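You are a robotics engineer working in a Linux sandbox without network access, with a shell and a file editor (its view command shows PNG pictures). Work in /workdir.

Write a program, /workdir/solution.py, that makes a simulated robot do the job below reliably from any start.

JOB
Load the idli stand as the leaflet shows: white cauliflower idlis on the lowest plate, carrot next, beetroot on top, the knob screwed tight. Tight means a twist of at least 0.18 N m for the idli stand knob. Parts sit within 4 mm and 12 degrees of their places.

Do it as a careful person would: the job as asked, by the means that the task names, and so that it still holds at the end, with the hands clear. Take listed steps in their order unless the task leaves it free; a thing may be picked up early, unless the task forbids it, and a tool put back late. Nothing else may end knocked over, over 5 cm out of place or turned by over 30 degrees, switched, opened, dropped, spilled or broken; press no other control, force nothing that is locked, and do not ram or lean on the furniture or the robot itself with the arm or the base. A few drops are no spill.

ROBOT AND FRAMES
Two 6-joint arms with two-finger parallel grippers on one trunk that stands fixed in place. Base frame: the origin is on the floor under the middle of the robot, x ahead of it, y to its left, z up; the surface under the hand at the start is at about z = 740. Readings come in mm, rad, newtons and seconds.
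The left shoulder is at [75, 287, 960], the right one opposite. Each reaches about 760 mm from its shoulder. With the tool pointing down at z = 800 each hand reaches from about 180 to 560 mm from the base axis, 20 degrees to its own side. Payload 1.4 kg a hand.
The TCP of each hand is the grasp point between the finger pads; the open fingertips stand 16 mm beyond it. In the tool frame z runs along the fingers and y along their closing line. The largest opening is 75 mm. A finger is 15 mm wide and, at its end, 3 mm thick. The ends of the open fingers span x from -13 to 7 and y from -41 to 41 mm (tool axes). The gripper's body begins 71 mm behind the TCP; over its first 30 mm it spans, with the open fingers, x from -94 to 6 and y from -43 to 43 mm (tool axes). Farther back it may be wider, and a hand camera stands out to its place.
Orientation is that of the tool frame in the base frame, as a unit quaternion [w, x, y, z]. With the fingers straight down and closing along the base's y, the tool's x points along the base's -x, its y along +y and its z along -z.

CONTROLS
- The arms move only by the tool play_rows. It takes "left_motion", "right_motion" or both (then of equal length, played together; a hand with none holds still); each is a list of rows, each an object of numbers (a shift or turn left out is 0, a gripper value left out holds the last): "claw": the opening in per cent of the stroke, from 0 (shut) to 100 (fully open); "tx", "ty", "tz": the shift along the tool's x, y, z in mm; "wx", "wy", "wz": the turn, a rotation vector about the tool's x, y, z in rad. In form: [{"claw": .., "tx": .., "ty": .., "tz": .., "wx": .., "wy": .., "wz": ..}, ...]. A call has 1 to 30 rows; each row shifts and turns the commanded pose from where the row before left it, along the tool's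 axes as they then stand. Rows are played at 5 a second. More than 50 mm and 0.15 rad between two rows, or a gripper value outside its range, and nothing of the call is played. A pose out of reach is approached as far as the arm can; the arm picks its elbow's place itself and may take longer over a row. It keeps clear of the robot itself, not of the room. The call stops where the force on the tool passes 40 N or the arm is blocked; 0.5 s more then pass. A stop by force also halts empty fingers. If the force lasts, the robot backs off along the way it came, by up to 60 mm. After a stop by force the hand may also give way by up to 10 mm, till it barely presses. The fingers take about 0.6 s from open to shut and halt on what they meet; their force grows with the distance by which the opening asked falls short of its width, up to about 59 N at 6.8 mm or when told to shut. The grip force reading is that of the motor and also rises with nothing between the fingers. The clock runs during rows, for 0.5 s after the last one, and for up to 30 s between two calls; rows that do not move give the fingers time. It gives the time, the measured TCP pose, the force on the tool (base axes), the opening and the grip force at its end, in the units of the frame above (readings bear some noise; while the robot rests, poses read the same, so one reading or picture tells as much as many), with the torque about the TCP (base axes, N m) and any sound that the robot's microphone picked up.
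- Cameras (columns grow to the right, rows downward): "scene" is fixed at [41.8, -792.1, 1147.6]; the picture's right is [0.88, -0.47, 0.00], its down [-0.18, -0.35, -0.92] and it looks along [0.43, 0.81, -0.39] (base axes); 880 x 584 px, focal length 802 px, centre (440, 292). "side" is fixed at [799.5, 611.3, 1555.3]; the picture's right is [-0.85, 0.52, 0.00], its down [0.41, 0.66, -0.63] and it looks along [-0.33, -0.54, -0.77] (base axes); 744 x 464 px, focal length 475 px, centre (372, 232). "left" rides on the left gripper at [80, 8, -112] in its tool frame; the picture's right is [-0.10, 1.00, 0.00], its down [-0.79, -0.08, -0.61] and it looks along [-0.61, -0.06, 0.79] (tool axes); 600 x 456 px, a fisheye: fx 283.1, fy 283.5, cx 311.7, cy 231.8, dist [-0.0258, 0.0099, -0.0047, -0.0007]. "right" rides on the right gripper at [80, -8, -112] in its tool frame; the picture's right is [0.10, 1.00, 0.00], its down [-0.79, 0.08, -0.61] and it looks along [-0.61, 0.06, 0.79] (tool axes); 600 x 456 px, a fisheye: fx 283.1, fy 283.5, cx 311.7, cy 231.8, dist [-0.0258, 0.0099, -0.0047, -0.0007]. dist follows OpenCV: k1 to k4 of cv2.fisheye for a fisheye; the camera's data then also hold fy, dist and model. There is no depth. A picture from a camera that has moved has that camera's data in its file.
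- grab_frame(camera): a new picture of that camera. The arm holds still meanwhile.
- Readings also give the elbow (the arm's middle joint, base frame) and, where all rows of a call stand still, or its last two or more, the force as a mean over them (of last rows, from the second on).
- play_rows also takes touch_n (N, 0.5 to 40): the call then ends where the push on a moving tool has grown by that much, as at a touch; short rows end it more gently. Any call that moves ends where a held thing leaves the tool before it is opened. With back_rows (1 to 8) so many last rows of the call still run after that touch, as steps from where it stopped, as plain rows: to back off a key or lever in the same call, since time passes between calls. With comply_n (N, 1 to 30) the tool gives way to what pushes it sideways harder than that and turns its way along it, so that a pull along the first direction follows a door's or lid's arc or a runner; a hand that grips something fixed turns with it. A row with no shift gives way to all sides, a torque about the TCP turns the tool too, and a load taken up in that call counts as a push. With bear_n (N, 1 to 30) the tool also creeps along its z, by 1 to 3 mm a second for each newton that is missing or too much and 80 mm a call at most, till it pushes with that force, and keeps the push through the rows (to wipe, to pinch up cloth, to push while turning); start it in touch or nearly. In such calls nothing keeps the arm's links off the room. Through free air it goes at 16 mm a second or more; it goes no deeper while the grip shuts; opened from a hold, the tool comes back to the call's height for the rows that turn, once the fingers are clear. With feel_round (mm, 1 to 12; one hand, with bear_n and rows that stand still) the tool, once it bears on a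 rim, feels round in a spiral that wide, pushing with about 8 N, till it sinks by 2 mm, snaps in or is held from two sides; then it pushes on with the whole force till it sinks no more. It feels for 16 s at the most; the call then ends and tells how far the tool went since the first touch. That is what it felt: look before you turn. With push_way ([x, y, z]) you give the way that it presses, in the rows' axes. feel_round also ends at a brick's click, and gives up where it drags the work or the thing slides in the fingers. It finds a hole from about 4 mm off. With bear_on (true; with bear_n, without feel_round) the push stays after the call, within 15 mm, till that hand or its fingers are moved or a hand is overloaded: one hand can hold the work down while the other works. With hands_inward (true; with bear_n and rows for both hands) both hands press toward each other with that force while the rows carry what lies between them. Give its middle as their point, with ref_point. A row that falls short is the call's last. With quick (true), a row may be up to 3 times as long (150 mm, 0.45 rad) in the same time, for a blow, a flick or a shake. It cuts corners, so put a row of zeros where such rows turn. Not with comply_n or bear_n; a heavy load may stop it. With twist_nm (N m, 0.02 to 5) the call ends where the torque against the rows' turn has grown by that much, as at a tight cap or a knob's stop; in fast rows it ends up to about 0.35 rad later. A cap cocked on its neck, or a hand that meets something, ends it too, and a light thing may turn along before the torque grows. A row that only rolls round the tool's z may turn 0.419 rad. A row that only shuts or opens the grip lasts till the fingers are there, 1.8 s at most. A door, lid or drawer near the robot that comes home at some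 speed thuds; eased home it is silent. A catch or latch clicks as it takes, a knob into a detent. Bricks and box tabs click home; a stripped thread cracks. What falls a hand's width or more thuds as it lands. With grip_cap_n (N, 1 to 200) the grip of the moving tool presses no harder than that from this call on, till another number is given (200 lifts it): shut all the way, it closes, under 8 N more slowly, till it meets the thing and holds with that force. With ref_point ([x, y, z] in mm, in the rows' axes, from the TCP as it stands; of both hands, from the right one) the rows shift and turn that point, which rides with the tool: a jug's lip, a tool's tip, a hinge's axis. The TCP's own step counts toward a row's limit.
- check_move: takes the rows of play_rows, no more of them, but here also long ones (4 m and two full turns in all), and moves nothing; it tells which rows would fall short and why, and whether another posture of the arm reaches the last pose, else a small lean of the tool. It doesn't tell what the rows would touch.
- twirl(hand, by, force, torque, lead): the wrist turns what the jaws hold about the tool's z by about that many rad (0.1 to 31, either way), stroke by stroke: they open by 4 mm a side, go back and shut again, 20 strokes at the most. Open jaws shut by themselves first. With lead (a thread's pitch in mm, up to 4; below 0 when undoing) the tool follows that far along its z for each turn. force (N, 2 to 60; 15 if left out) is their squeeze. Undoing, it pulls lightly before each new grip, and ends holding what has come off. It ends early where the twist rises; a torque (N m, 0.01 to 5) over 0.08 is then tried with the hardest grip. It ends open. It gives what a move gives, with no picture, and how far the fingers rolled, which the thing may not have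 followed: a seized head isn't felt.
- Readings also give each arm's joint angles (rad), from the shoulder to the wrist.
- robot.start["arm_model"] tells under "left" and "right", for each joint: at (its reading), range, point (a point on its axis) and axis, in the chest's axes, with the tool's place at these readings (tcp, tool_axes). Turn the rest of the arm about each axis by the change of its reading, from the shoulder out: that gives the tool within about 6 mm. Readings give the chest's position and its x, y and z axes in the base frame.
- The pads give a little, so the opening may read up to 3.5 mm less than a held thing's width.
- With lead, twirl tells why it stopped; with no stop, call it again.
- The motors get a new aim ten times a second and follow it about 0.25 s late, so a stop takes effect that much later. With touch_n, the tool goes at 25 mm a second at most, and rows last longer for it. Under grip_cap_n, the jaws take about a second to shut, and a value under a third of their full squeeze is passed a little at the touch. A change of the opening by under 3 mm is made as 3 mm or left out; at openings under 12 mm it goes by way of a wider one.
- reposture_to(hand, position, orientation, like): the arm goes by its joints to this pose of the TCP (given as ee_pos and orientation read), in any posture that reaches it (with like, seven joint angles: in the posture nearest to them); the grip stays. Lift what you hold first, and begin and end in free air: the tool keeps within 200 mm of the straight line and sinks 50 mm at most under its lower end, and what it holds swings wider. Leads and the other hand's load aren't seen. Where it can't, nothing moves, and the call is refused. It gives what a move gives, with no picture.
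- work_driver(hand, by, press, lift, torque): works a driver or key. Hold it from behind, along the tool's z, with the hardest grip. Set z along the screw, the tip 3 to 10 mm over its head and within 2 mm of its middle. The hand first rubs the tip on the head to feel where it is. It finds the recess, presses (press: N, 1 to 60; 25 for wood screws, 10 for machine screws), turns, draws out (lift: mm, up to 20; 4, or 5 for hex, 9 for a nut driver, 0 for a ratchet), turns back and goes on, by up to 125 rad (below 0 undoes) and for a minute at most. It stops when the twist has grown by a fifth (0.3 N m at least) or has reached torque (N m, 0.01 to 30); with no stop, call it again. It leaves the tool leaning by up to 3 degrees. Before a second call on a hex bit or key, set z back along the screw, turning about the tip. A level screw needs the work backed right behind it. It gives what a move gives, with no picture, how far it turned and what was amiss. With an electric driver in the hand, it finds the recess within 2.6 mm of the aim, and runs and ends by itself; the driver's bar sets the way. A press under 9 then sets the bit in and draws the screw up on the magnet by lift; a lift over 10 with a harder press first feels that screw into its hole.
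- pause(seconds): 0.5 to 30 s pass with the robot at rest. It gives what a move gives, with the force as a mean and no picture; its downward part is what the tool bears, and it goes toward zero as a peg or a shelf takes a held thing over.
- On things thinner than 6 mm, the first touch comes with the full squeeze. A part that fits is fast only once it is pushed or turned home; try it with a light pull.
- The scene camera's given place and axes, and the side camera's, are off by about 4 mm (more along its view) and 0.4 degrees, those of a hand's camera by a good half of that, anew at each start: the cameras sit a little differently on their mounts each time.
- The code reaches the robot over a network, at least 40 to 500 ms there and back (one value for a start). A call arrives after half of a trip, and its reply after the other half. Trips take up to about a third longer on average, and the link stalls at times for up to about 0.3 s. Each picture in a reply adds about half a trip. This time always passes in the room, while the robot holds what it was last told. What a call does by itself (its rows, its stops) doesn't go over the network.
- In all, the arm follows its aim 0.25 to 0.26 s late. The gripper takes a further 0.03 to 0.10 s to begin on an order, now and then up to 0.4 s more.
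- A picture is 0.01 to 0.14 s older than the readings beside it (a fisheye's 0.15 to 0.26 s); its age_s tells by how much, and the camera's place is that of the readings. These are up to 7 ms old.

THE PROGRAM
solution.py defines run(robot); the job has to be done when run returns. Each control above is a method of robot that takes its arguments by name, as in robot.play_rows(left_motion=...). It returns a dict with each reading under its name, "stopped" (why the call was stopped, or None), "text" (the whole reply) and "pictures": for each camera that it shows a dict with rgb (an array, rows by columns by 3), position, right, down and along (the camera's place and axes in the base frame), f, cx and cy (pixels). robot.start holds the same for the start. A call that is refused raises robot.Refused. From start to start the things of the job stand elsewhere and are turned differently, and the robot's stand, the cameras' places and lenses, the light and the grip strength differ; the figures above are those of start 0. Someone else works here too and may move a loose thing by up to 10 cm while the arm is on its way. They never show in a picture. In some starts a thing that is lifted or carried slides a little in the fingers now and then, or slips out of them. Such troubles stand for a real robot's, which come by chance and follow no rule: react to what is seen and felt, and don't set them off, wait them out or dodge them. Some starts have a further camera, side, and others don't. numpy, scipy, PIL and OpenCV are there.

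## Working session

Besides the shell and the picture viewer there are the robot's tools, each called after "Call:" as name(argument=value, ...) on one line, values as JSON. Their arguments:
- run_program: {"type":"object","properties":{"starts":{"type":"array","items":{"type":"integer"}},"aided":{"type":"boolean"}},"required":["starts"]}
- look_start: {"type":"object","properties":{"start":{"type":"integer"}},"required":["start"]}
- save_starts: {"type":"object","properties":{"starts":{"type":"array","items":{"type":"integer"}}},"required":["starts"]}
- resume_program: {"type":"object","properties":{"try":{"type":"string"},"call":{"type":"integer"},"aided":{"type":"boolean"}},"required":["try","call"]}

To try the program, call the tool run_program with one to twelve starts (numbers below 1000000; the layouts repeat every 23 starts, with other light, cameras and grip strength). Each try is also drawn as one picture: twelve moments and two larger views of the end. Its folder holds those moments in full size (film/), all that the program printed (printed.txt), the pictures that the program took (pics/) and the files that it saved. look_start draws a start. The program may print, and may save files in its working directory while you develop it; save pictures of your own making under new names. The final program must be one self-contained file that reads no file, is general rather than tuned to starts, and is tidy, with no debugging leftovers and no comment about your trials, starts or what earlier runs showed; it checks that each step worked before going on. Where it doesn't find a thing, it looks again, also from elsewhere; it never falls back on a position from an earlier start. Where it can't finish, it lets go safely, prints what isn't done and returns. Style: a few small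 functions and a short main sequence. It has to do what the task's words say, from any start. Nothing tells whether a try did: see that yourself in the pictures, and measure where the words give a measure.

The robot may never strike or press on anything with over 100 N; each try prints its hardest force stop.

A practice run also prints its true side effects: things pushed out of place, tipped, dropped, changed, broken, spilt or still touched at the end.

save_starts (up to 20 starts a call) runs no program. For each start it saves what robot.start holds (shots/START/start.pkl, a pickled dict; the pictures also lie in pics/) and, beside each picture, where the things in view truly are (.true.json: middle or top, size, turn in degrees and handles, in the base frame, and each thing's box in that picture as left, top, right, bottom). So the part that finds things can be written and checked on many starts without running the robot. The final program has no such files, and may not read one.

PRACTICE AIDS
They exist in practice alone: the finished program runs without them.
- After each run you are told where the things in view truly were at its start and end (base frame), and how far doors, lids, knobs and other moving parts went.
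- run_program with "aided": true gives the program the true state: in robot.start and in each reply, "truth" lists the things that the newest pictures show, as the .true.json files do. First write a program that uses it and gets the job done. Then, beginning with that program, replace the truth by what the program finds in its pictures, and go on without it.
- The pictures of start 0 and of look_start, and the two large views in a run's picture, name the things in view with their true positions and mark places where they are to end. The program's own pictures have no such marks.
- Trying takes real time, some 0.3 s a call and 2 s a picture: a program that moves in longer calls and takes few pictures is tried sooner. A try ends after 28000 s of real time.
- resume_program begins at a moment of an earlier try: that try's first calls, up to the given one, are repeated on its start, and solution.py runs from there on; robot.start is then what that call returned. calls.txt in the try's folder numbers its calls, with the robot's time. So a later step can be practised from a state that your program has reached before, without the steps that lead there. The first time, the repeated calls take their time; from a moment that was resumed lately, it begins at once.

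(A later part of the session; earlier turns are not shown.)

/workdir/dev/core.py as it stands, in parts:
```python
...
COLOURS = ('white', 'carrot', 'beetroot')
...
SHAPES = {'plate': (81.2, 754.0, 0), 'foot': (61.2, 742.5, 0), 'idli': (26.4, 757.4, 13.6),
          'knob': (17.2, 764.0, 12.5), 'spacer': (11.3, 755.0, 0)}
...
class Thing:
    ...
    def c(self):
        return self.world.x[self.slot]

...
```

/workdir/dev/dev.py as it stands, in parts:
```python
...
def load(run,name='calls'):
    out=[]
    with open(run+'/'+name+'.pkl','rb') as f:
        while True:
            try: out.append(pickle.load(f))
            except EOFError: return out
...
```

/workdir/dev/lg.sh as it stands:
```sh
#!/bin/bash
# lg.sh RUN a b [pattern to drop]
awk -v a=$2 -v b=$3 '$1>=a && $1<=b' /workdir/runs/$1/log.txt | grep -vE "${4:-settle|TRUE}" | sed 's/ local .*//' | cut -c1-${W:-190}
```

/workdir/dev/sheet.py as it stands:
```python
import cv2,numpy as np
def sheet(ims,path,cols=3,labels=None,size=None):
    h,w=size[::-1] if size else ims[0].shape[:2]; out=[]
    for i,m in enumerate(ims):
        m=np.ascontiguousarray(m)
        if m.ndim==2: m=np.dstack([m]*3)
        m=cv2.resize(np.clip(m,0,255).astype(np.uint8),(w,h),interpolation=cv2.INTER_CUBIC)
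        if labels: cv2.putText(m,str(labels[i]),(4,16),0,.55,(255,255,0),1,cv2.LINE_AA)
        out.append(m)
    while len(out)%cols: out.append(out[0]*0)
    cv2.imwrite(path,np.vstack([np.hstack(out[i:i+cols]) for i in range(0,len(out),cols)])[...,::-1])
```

View /workdir/tmp/a.png

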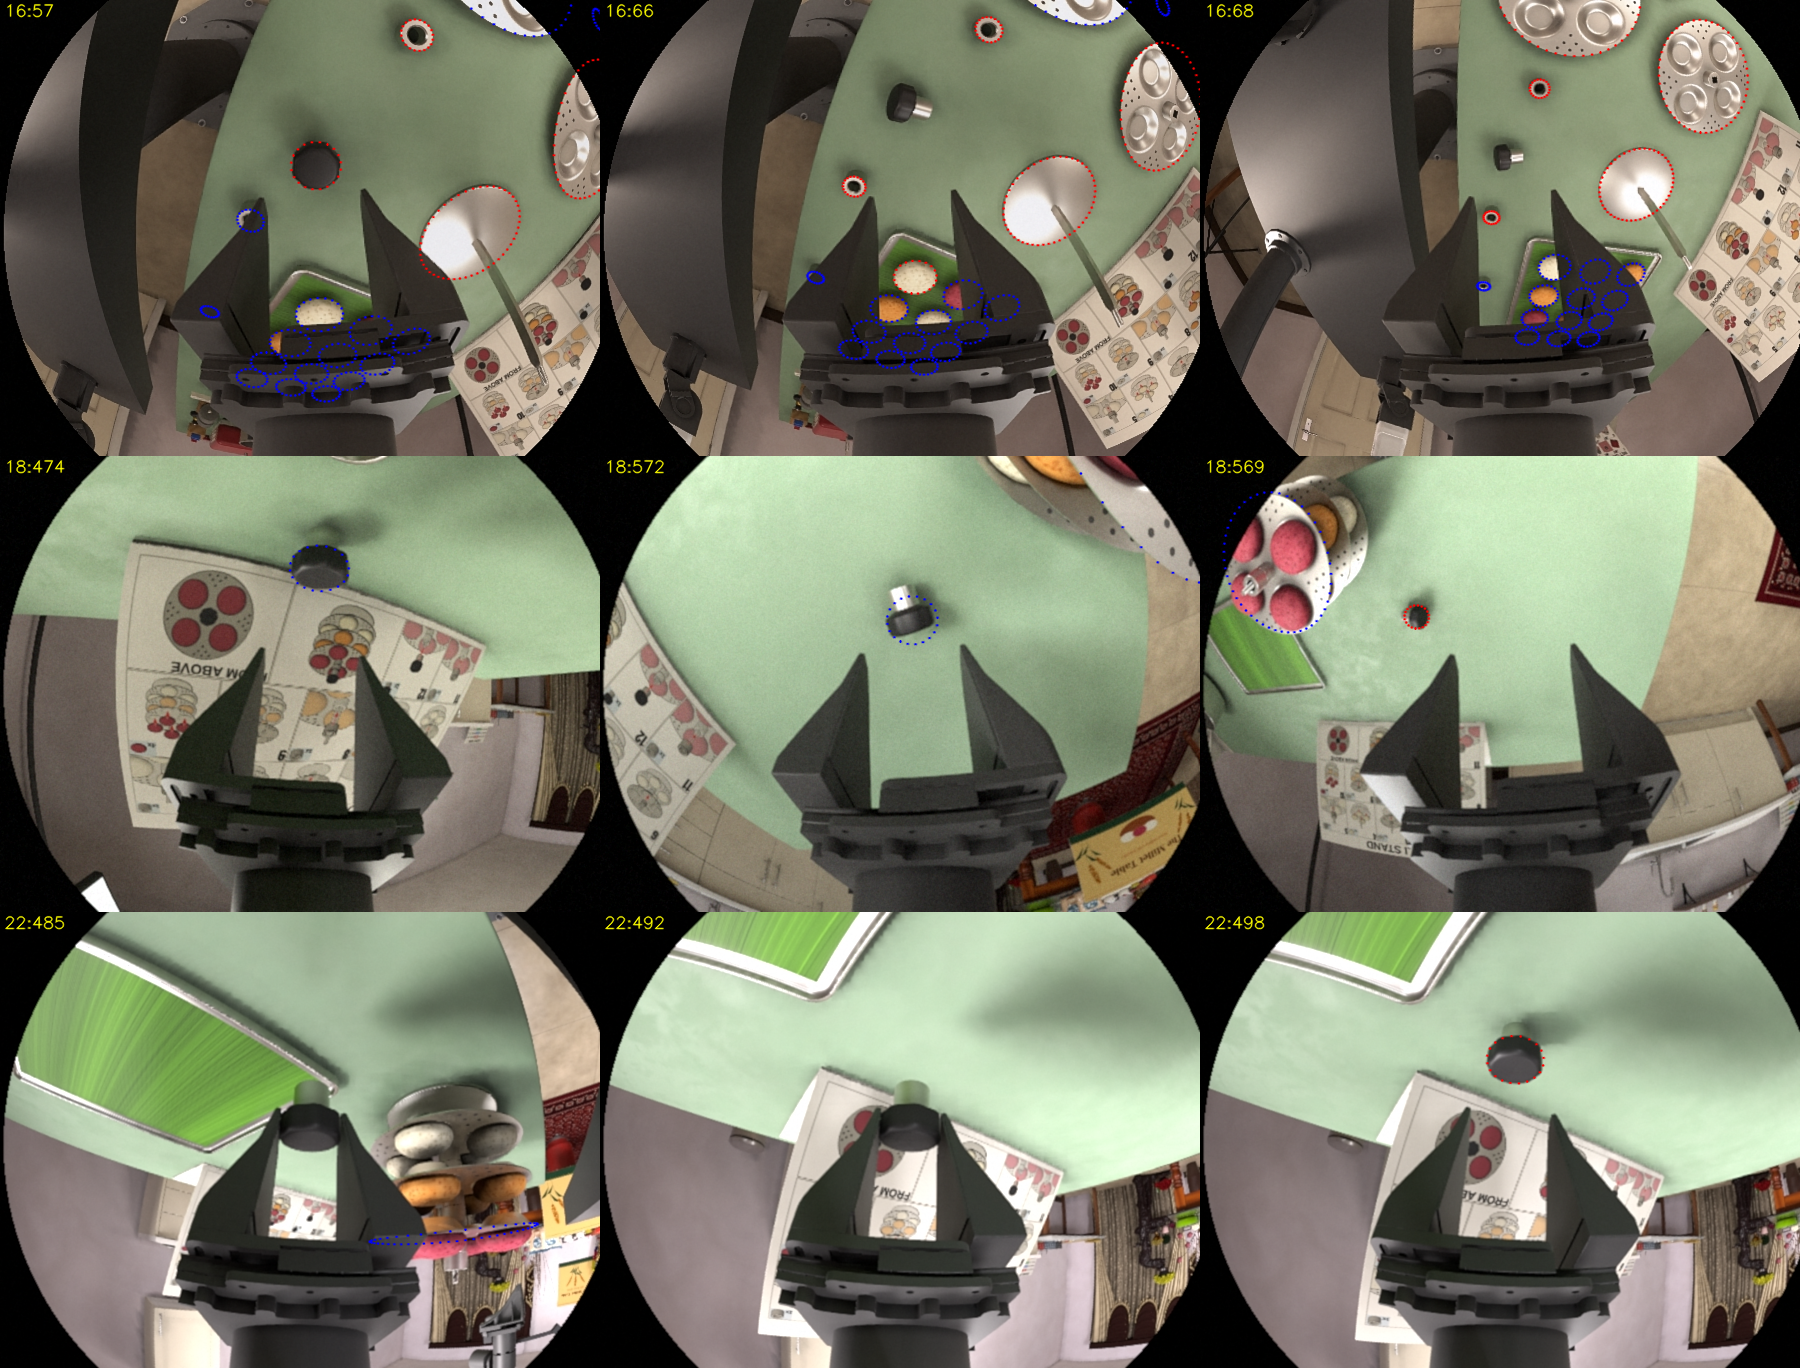

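```bash
cd /workdir && dev/lg.sh 014_start18 468 545 "settle|TRUE|missing" | head -70; python3 - <<'E'
import sys; sys.path.insert(0,'/workdir/dev')
import dev
L=dev.load('/workdir/runs/014_start22')
for n in range(483,490):
    r=L[n]['r']; print(n,L[n]['name'],len(L[n]['kw'].get('right_motion',[])),r.get('right_ee_pos'),r.get('right_wrist_force'),r.get('right_wrist_torque'),r.get('right_joint angles'),r.get('right_elbow'))
E
```

```text
 470   look 115 left [313.1  66.7 936.8] pk 2
 470 DONE 2 left; t 766.70
 470  grip knob [666.7 -79.2 764.1] None inf
 470  grip knob [666.7 -79.2 764.1] [right [200. -48. 270.] 0] 4.67
 470   travel left [280. 420. 980.] margin 25 height 0 ends [18.86 101.29]
 473   travel right [666.7 -79.2 819.1] margin 25 height 0 ends [102.52 34.85]
 475   look 116 right [664.8 -80.8 821.1]  2
 475 TROUBLE knob the knob does not show where it was
 479   look 117 right [666.  -81.1 864.4] k 2
 479  grip knob [666.6 -79.2 764.1] None inf
 479  grip knob [666.6 -79.2 764.1] [right [220. -48. 270.] 0] 9.42
 480   travel right [666.6 -79.2 819.1] margin 25 height 0 ends [77.29 34.95]
 482   look 118 right [667.7 -80.2 816.6]  2
 482 TROUBLE knob the knob does not show where it was
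 486   look 119 right [667.  -80.5 859. ] k 2
 486  grip knob [666.6 -79.1 764.1] None inf
 486  grip knob [666.6 -79.1 764.1] [right [180. -48. 270.] 0] 10.33
 487   travel right [666.6 -79.1 819.1] margin 25 height 0 ends [67.63 34.73]
 489   look 120 right [665.4 -78.7 819. ]  2
 489 TROUBLE knob the knob does not show where it was
 493   look 121 right [665.6 -78.3 863.4] k 2
 493  grip knob [666.5 -79.1 764.1] None inf
 493  grip knob [666.5 -79.1 764.1] [right [220. -48. 270.] 0] 18.14
 494   travel right [666.5 -79.1 819.1] margin 25 height 0 ends [85.54 34.85]
 496   look 122 right [666.7 -79.4 821.3] k 2
 499  gripped knob 31.50 [-0.3 -0.5  0.4]
 501   look 123 right [665.3 -79.5 816. ]  1
 501   travel right [468.  143.5 819.4] margin 25 height 0 ends [43.52 28.63]
 503   look 124 right [463.6 139.3 813.1]  1
 511   look 125 right [469.6 144.1 814.2]  2
 511   travel right [350. -40. 970.] margin 25 height 900 ends [24.79 77.16]
 513   look 126 right [351.6 -39.5 970.1] p 2
 513   travel right [ 504.9 -114.6  960. ] margin 25 height 0 ends [77.26 179.77]
 515   look 127 right [ 504.2 -117.6  958.4] k 2
 515  grip knob [469.9 152.4 764.1] [left [250.   0. 240.] 0] 3.60
 515   travel right [ 280. -420.  980.] margin 25 height 0 ends [180.12 101.28]
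 518   travel left [469.9 152.4 819.1] margin 25 height 0 ends [100.47 37.88]
 520   look 128 left [468.7 151.1 819.9]  2
 520 TROUBLE knob the knob does not show where it was
 524   look 129 left [470.9 150.1 868.7]  2
 524  grip knob [469.9 152.4 764.1] [left [110.   0.  30.] 0] 4.59
 525   travel left [469.9 152.4 819.1] margin 25 height 0 ends [70.22 37.89]
 527   look 130 left [468.9 151.5 818.3]  2
 527 TROUBLE knob the knob does not show where it was
 531   look 131 left [469.4 151.  865.6]  2
 531   travel left [470. 110. 965.] margin 25 height 0 ends [52.52 98.04]
 533   look 132 left [469.1 110.9 964.2]  2
 533   travel left [522.4 107.3 960. ] margin 25 height 0 ends [96.88 123.34]
 535   look 133 left [521.5 105.8 960.1]  2
 535   travel left [400. 250. 950.] margin 25 height 0 ends [122.45 132.42]
 537   look 134 left [397.  249.5 949.2]  2
 537   travel left [350. 120. 965.] margin 25 height 0 ends [130.84 68.47]
 539   look 135 left [351.5 118.3 965. ] p 2
 539   travel left [550. 250. 940.] margin 25 height 0 ends [67.42 169.52]
 541   look 136 left [549.6 249.5 936.9]  2
 541   travel left [520. 300. 900.] margin 25 height 0 ends [167.39 162.01]
 543   look 137 left [520.7 299.5 899.3]  2
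 543   travel left [350.  40. 970.] margin 25 height 0 ends [161.27 55.88]
 545   look 138 left [347.3  39.4 969.4] p 2
 545   travel left [380. 300. 970.] margin 25 height 0 ends [54.16 158.67]
483 grab_frame 0 None None None None None
484 play_rows 13 [327.5, -186.4, 829.3] [2.9, 1.6, -1.3] [-0.01, 0.07, -0.04] [0.346, -0.012, 0.0, 2.539, 0.094, 1.389, -0.325] [75.9, -293.9, 1224.1]
485 grab_frame 0 None None None None None
486 play_rows 3 [323.0, -185.3, 780.7] [0.2, -0.6, 1.7] [-0.05, 0.06, 0.01] [0.354, 0.173, 0.0, 2.62, -0.164, 1.391, -0.319] [121.1, -276.9, 1220.0]
487 play_rows 2 [324.0, -183.9, 780.6] [-1.1, 0.6, 1.6] [-0.03, 0.01, -0.01] [0.351, 0.175, 0.0, 2.62, -0.171, 1.375, -0.319] [122.3, -276.9, 1219.9]
488 play_rows 2 [325.3, -183.4, 775.7] [0.3, -1.1, -0.5] [0.0, -0.01, 0.01] [0.354, 0.201, 0.0, 2.621, -0.201, 1.386, -0.319] [128.1, -275.0, 1219.2]
489 reposture_to 0 [325.3, -183.4, 775.7] [0.0, -1.1, 0.4] [0.01, 0.0, 0.01] [0.354, 0.201, 0.0, 2.621, -0.201, 1.386, -0.319] [128.1, -275.0, 1219.2]
```

```bash
cd /workdir && cat runs/014_start22/calls.txt | sed -n '486,492p' | cut -c1-400; ls runs/014_start22/film
```

```text
486 691.3 s play_rows
487 692.3 s play_rows
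488 693.3 s play_rows
489 694.1 s reposture_to
490 695.6 s play_rows
491 698.6 s play_rows
492 698.7 s grab_frame
00_0s.png
01_39s.png
02_76s.png
03_125s.png
04_177s.png
05_252s.png
06_355s.png
07_493s.png
08_648s.png
09_801s.png
10_938s.png
11_1079s.png
```

```bash
cd /workdir && python3 dev/show.py 014_start18 495 500 502 510 519 526 014_start22 517 520 521 522 525 2>&1 | tail -3; dev/lg.sh 014_start18 502 511 "TRUE"; dev/lg.sh 014_start22 518 545 "TEXT|TRUE|settle";  dev/lg.sh 014_start21 488 505 "TEXT"; dev/lg.sh 014_start17 108 116 TEXT
```

```text
 503   look 124 right [463.6 139.3 813.1]  1
 504    settle [-1.9 -2.7 -4.9] [-0.7  0.9 -0.2]
 505    settle [-1.2 -1.3 -4.1] [-0.4  0.2  0.1]
 506    settle [-1.8 -1.1 -2.5] [-0.2  0.2  0.1]
 511   look 125 right [469.6 144.1 814.2]  2
 511   travel right [350. -40. 970.] margin 25 height 900 ends [24.79 77.16]
 518   look 127 right [ 332.7 -182.3  814.7] k 2
 518  grip knob [ 334.  -181.4  764.2] [right [140.   0. 120.] 0] 4.04
 519   travel right [ 334.  -181.4  819.2] margin 25 height 0 ends [31.65 37.86]
 521   look 128 right [ 333.2 -181.8  819.4]  2
 521 TROUBLE knob the knob does not show where it was
 525   look 129 right [ 332.7 -181.4  869.4] k 2
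 525  grip knob [ 334.3 -181.5  764.2] [right [180.   0. 120.] 0] 4.98
 526   travel right [ 334.3 -181.5  819.2] margin 25 height 0 ends [64.49 37.44]
 528   look 130 right [ 331.7 -183.1  818.2] k 2
 531  gripped knob 31.80 [ 0.4 -0.6 -0.2]
 533   look 131 right [ 334.2 -181.2  820.1]  1
 533   travel right [311.5 -10.8 956.8] margin 25 height 965 ends [45.65 22.91]
 535   look 132 right [310.1 -10.9 957.9] p 1
 536  lower 918.00 [-0.6 -1.  -2.5] 31.80
 537   look 133 right [311.3 -11.3 939.8] p 1
 538  lower 898.00 [-0.2  0.1  6.7] 31.80
 540  lower 917.00 [ -0.3  -0.4 -11.8] 31.80
 543 DONE 1 left; t 761.80
 544   travel right [312.  -11.2 959. ] margin 25 height 1000 ends [14.27 15.07]
 489   look 113 right [ 460.5 -385.7  816.4] s 3
 490    settle [ 6.5  7.9 45.6] [ 2.5 -2.7  1.1]
 491    settle [ 7.9  5.2 44.3] [ 1.5 -2.5  0.4]
 492    settle [ 7.9  5.2 44.3] [ 1.5 -2.5  0.4]
 493    settle [ 7.8  5.1 44.2] [ 1.5 -2.4  0.4]
 494    settle [ 8.   5.1 44.4] [ 1.5 -2.3  0.4]
 495    settle [ 8.   5.1 44.4] [ 1.5 -2.3  0.4]
 497  gripped spacer 0.00 [ 8.3  5.6 44.2]
 497 TROUBLE spacer the fingers did not close squarely on the spacer
 497 TRUE [[stand [302.  81. 825.] 150 0] [space [302.  80. 846.] 96 0] [plate [302.  81. 780.] -119 0] [cauli [349.  95. 784.] -90 2] [cauli [288. 128. 784.] -62 2] [cauli [256.  67. 784.] 
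 501   look 114 right [ 468.2 -378.1  850.2] s 3
 501  grip spacer [ 460.  -389.1  754.4] [right [230.  20. 140.] 0] 8.63
 502   travel right [ 460.  -389.1  805.9] margin 25 height 0 ends [82.69 40.12]
 504   look 115 right [ 462.5 -390.9  802.4] s 3
 505    settle [-1.4  0.8 -2.9] [ 0.2 -0.1 -0.1]
 108    settle [-2.7  0.2 -2.6] [ 0.1  0.2 -0.2]
 109    settle [-2.   0.8 -1.9] [0.4 0.1 0.1]
 110    settle [ 2.9 -2.   1. ] [-0.6 -0.3 -0. ]
 111    settle [ 1.3 -0.8  3.1] [-0.3  0.2 -0. ]
 112    settle [ 1.8 -0.2  2.5] [-0.  -0.3  0.2]
 113    settle [-1.5 -0.2 -2.3] [ 0.1  0.1 -0.2]
 115  gripped spacer 0.00 [-0.4 -0.3  1.1]
 115 TROUBLE foot the fingers did not close squarely on the spacer
 115 TRUE [[stand [ 534. -103.  825.] -88 0] [space [ 435. -202.  748.] -150 0] [plate [372. 107. 754.] -84 0] [cauli [ 367. -273.  757.] -102 0] [cauli [ 439. -350.  757.] 3 0] [cauli [ 435
```

View /workdir/tmp/a.png

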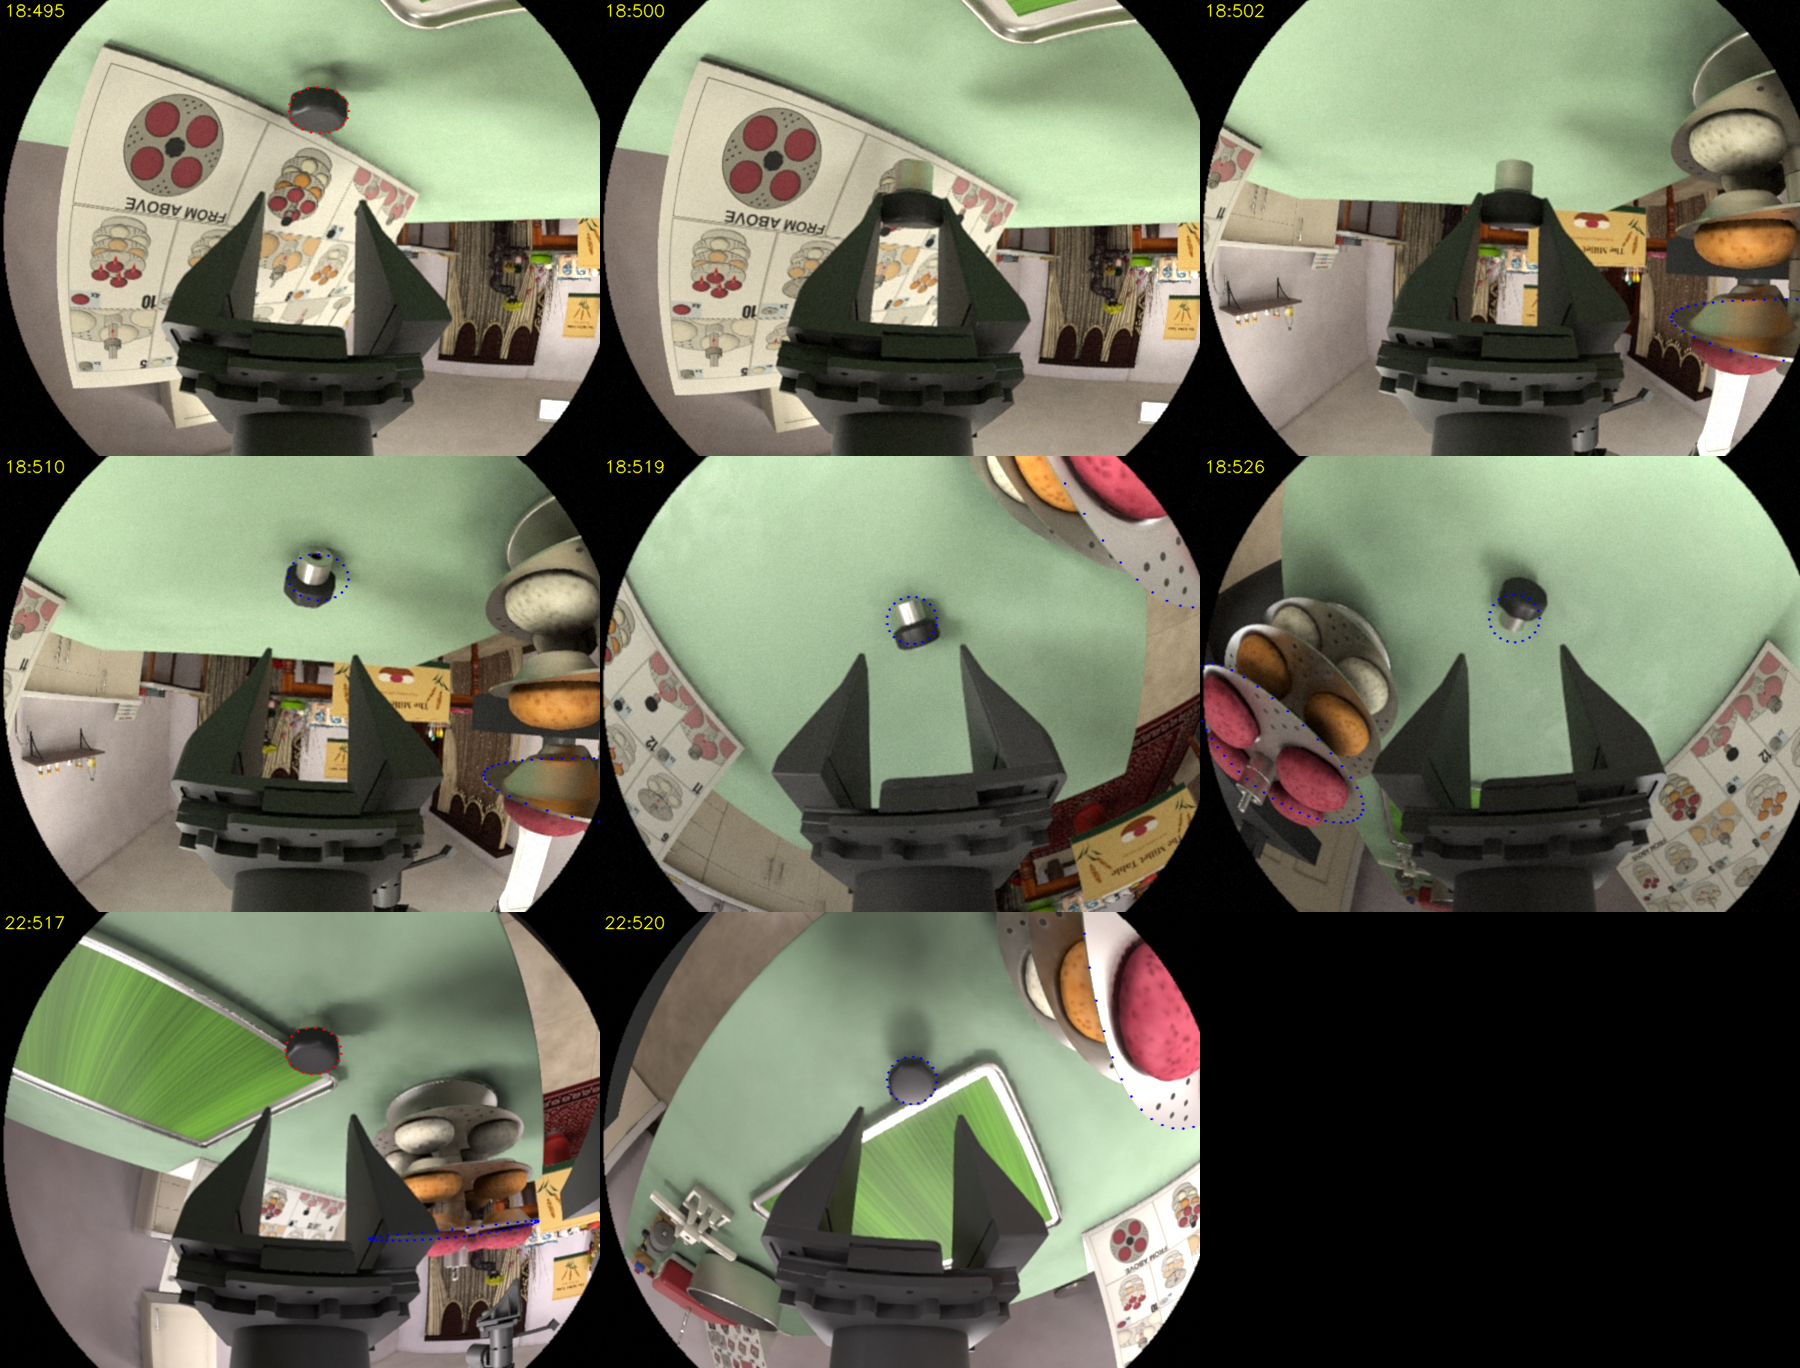

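```bash
cd /workdir && dev/lg.sh 014_start21 484 490 "TEXT"; python3 - <<'E'
import sys; sys.path.insert(0,'/workdir/dev')
import dev,numpy as np,pickle
for run,rng in (('014_start21',range(487,499)),('014_start18',range(501,510))):
  L=dev.load('/workdir/runs/'+run)
  for n in rng:
    r=L[n]['r']
    if 'right_ee_pos' in r: print(n,len(L[n]['kw'].get('right_motion',[])),r.get('right_ee_pos'),r.get('right_wrist_force'),r.get('right_wrist_torque'),r.get('right_joint angles'),r.get('right_elbow'),r['right_finger_gap'])
for s in range(23):
    M=pickle.load(open(f'/workdir/runs/01{3 if s<12 else 4}_start{s}/map.pkl','rb'))
    print(s,[(c[:2].round().tolist(),int(min(np.hypot(c[0]-60,c[1]-y) for y in (300,-300)))) for n,c,k in M['things'] if n=='knob' and k>1],'spacer r',sorted(int(min(np.hypot(c[0]-60,c[1]-y) for y in (300,-300))) for n,c,k in M['things'] if n=='spacer' and k>1),int(M['back']))
E
python3 dev/show.py 014_start21 488 500 503 510
```

```text
 486   look 112 right [350.4  99.4 922.9] pk 3
 486  in cup [0.5 0.4 0. ] 0.88 True beetroot
 486 DONE 3 left; t 730.20
 486  grip spacer [ 461.  -387.1  754.4] [right [ 90.  25. 140.] 0] 7.57
 487   travel right [ 461.  -387.1  805.9] margin 25 height 900 ends [28.07 39.94]
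 489   look 113 right [ 460.5 -385.7  816.4] s 3
 490    settle [ 6.5  7.9 45.6] [ 2.5 -2.7  1.1]
487 21 [448.3, -405.5, 823.2] [-1.4, 0.2, 8.6] [-1.18, -0.37, -0.27] [-0.506, 0.853, 0.0, 1.375, 1.086, 1.197, 1.04] [252.0, -406.1, 1133.0] 39.6
489 4 [455.5, -397.6, 803.8] [-2.0, 5.2, 21.5] [-2.64, 0.01, -0.11] [-0.496, 0.913, 0.0, 1.372, 1.03, 1.145, 1.009] [261.0, -409.2, 1121.1] 40.0
490 2 [457.2, -399.9, 802.4] [0.1, 4.6, 20.0] [-2.5, 0.02, -0.05] [-0.496, 0.911, 0.0, 1.372, 1.021, 1.161, 1.028] [261.0, -409.1, 1122.0] 40.0
491 2 [457.2, -399.8, 802.3] [-3.1, 5.9, 19.7] [-2.34, -0.1, -0.15] [-0.496, 0.911, 0.0, 1.372, 1.021, 1.161, 1.028] [261.0, -409.1, 1122.0] 40.0
492 2 [457.1, -399.8, 802.1] [-3.7, 7.3, 19.5] [-2.41, -0.2, -0.14] [-0.496, 0.911, 0.0, 1.372, 1.021, 1.162, 1.028] [261.0, -409.1, 1122.0] 40.0
493 2 [457.1, -399.9, 802.1] [-5.2, 7.6, 19.7] [-2.37, -0.21, -0.14] [-0.496, 0.913, 0.0, 1.368, 1.025, 1.162, 1.028] [261.0, -409.1, 1122.0] 40.0
494 2 [457.1, -399.9, 802.0] [-5.4, 8.2, 20.5] [-2.42, -0.24, -0.21] [-0.496, 0.913, 0.0, 1.368, 1.025, 1.162, 1.028] [261.0, -409.1, 1122.0] 40.0
495 2 [457.2, -399.9, 802.1] [-3.1, 6.6, 20.3] [-2.5, -0.16, -0.16] [-0.496, 0.913, 0.0, 1.368, 1.025, 1.162, 1.03] [261.0, -409.1, 1122.0] 40.0
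496 1 [457.6, -399.8, 801.9] [-4.1, 6.3, 19.9] [-2.37, 0.05, -0.09] [-0.494, 0.913, 0.0, 1.368, 1.025, 1.164, 1.035] [261.9, -407.9, 1120.9] 0.0
497 3 [457.7, -397.5, 806.1] [0.5, 1.6, 4.8] [-0.6, -0.08, -0.1] [-0.49, 0.906, 0.0, 1.367, 1.035, 1.157, 1.038] [261.1, -407.1, 1123.1] 0.0
498 1 [457.8, -396.5, 807.3] [-1.7, 2.1, -0.4] [0.0, -0.01, -0.01] [-0.49, 0.904, 0.0, 1.367, 1.038, 1.154, 1.037] [261.1, -407.1, 1123.1] 40.0
501 10 [464.3, 127.4, 818.9] [1.8, 0.3, -1.2] [-0.02, -0.03, -0.03] [0.682, 1.086, 0.0, 0.939, 0.588, 0.937, -0.658] [257.0, -140.1, 1083.0] 31.2
503 4 [466.5, 128.8, 770.2] [-7.7, -6.2, 1.2] [-0.04, 0.02, 0.0] [0.682, 1.171, 0.0, 0.97, 0.464, 0.942, -0.644] [263.9, -134.0, 1063.0] 31.2
504 2 [467.8, 130.5, 771.7] [1.8, 2.2, -1.9] [0.03, 0.03, -0.01] [0.684, 1.168, 0.0, 0.976, 0.452, 0.944, -0.653] [264.1, -134.2, 1064.0] 31.5
505 2 [468.5, 128.5, 772.8] [5.2, 3.2, -3.1] [-0.03, 0.06, -0.02] [0.679, 1.161, 0.0, 0.986, 0.445, 0.939, -0.648] [263.9, -135.1, 1064.9] 31.2
506 2 [472.2, 130.5, 771.1] [-2.6, -2.5, 1.2] [-0.04, 0.05, 0.04] [0.679, 1.171, 0.0, 0.979, 0.429, 0.944, -0.641] [265.1, -135.1, 1062.9] 31.2
507 2 [472.3, 130.5, 771.2] [-2.1, -1.5, 0.7] [0.02, -0.02, 0.05] [0.679, 1.171, 0.0, 0.979, 0.429, 0.946, -0.641] [265.1, -135.1, 1062.9] 31.5
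508 1 [472.5, 130.4, 771.1] [-1.7, -1.4, 0.4] [-0.01, 0.05, 0.0] [0.679, 1.171, 0.0, 0.977, 0.429, 0.946, -0.641] [265.1, -135.1, 1062.9] 42.6
509 5 [472.3, 129.4, 818.3] [0.2, 1.1, -2.1] [0.02, -0.05, -0.04] [0.677, 1.101, 0.0, 0.916, 0.569, 0.942, -0.646] [258.8, -140.0, 1079.1] 42.6
0 [([355.0, 15.0], 409)] spacer r [194, 348, 351, 370] 620
1 [([375.0, 109.0], 368)] spacer r [286, 417, 538, 608] 670
2 [([298.0, -113.0], 302)] spacer r [248, 261, 571, 638] 686
3 [([375.0, -54.0], 399)] spacer r [199, 329, 349, 352] 649
4 [([731.0, -11.0], 730)] spacer r [309, 352, 408, 423, 593, 630] 772
5 [([674.0, -113.0], 641)] spacer r [262, 400, 403, 437] 715
6 [([648.0, 81.0], 627)] spacer r [279, 345, 386, 417] 689
7 [([608.0, -158.0], 566)] spacer r [327, 374, 430, 579] 682
8 [([337.0, -22.0], 392)] spacer r [276, 319, 327, 379] 699
9 [([348.0, -36.0], 390)] spacer r [202, 365, 411, 496] 620
10 [([590.0, 104.0], 564)] spacer r [318, 373, 385, 438] 669
11 [([630.0, -127.0], 595)] spacer r [176, 292, 303, 333] 671
12 [([344.0, -61.0], 371)] spacer r [279, 298, 366, 417] 623
13 [([313.0, -97.0], 324)] spacer r [265, 426, 466, 523] 679
14 [([622.0, -198.0], 570)] spacer r [384, 424, 427, 430] 707
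15 [([393.0, 109.0], 383)] spacer r [329, 373, 422, 431] 620
16 [([271.0, 77.0], 306)] spacer r [233, 255, 346, 361] 623
17 [([412.0, -145.0], 384)] spacer r [358, 420, 456, 553] 679
18 [([666.0, -79.0], 645)] spacer r [330, 372, 420, 425] 710
19 [([581.0, -251.0], 523)] spacer r [343, 364, 549, 575] 652
20 [([472.0, -86.0], 464)] spacer r [317, 410, 413, 517] 727
21 [([582.0, -40.0], 583)] spacer r [268, 334, 378, 400] 634
22 [([599.0, -66.0], 587)] spacer r [275, 335, 337, 384] 646
```

View /workdir/tmp/a.png

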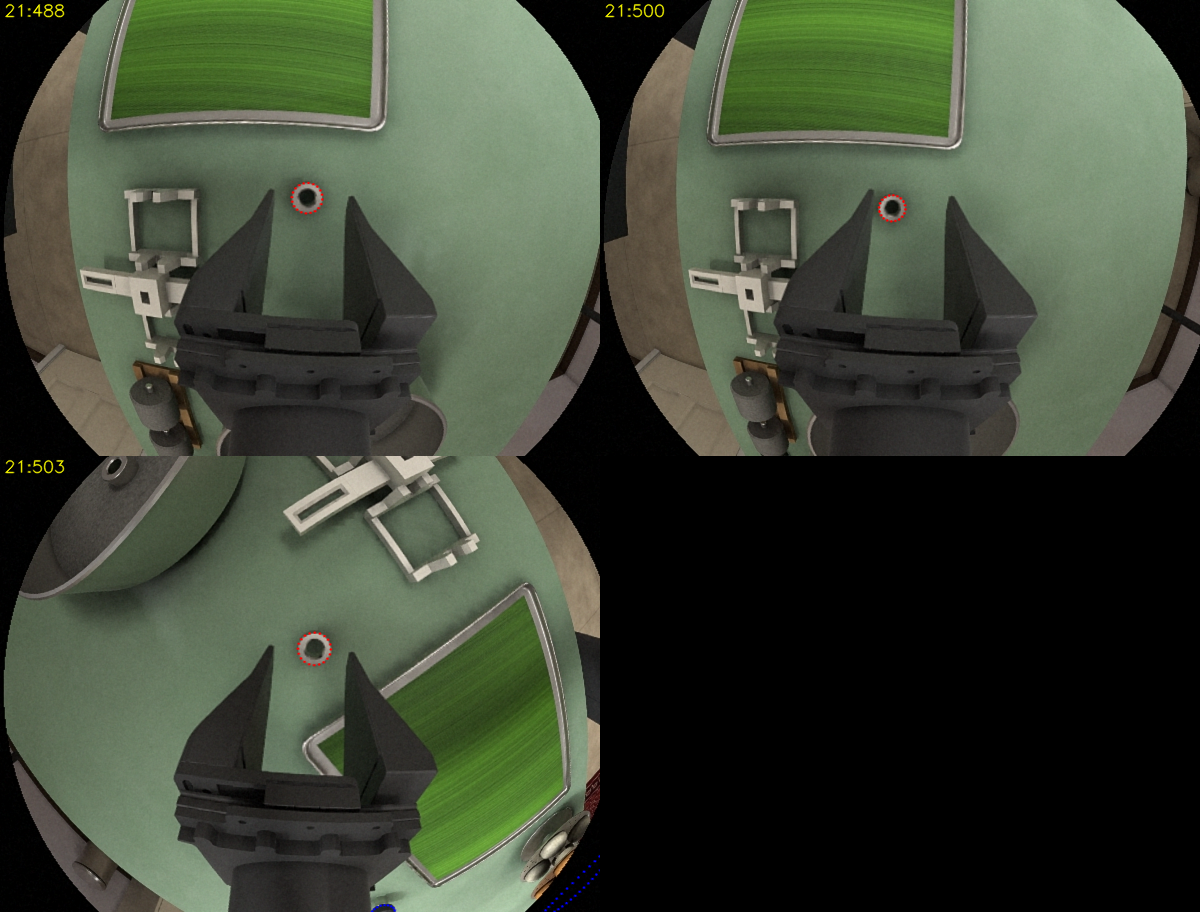

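```bash
cd /workdir && cat > tmp/maps.py <<'E'
import sys,pickle; sys.path.insert(0,'/workdir/dev')
import dev; from core import *; from sheet import sheet
ims=[]
for s in range(23):
    M=pickle.load(open(f'/workdir/runs/01{3 if s<12 or s==4 else 4}_start{s}/map.pkl'.replace('013_start4/','014_start4/'),'rb'))
    m=np.zeros(M['bare'].shape+(3,),np.uint8); m[M['bare']>0]=(60,120,60); m[M['bare']>2]=(90,190,90)
    for n,c,k in M['things']:
        kind='idli' if n in COLOURS else n
        cv2.circle(m,(int((c[1]+640)/4),int((c[0]-140)/4)),int(SHAPES[kind][0]/4),(255,255,255) if k>1 else (255,0,0),1)
    ims.append(np.ascontiguousarray(m[::-1,::-1]))
sheet(ims,'/workdir/tmp/a.png',4,[str(s) for s in range(23)],(480,232))
E
python3 tmp/maps.py; python3 - <<'E'
import sys,glob; sys.path.insert(0,'/workdir/dev')
from sheet import sheet; import cv2
fs=[f for s in range(40) for f in glob.glob(f'/workdir/shots/{s}/pics/*side.png')][:12]
sheet([cv2.imread(f)[:,:,::-1].copy() for f in fs],'/workdir/tmp/b.png',3,[f.split('/')[3] for f in fs],(600,374))
E
```

```text
(no output)
```

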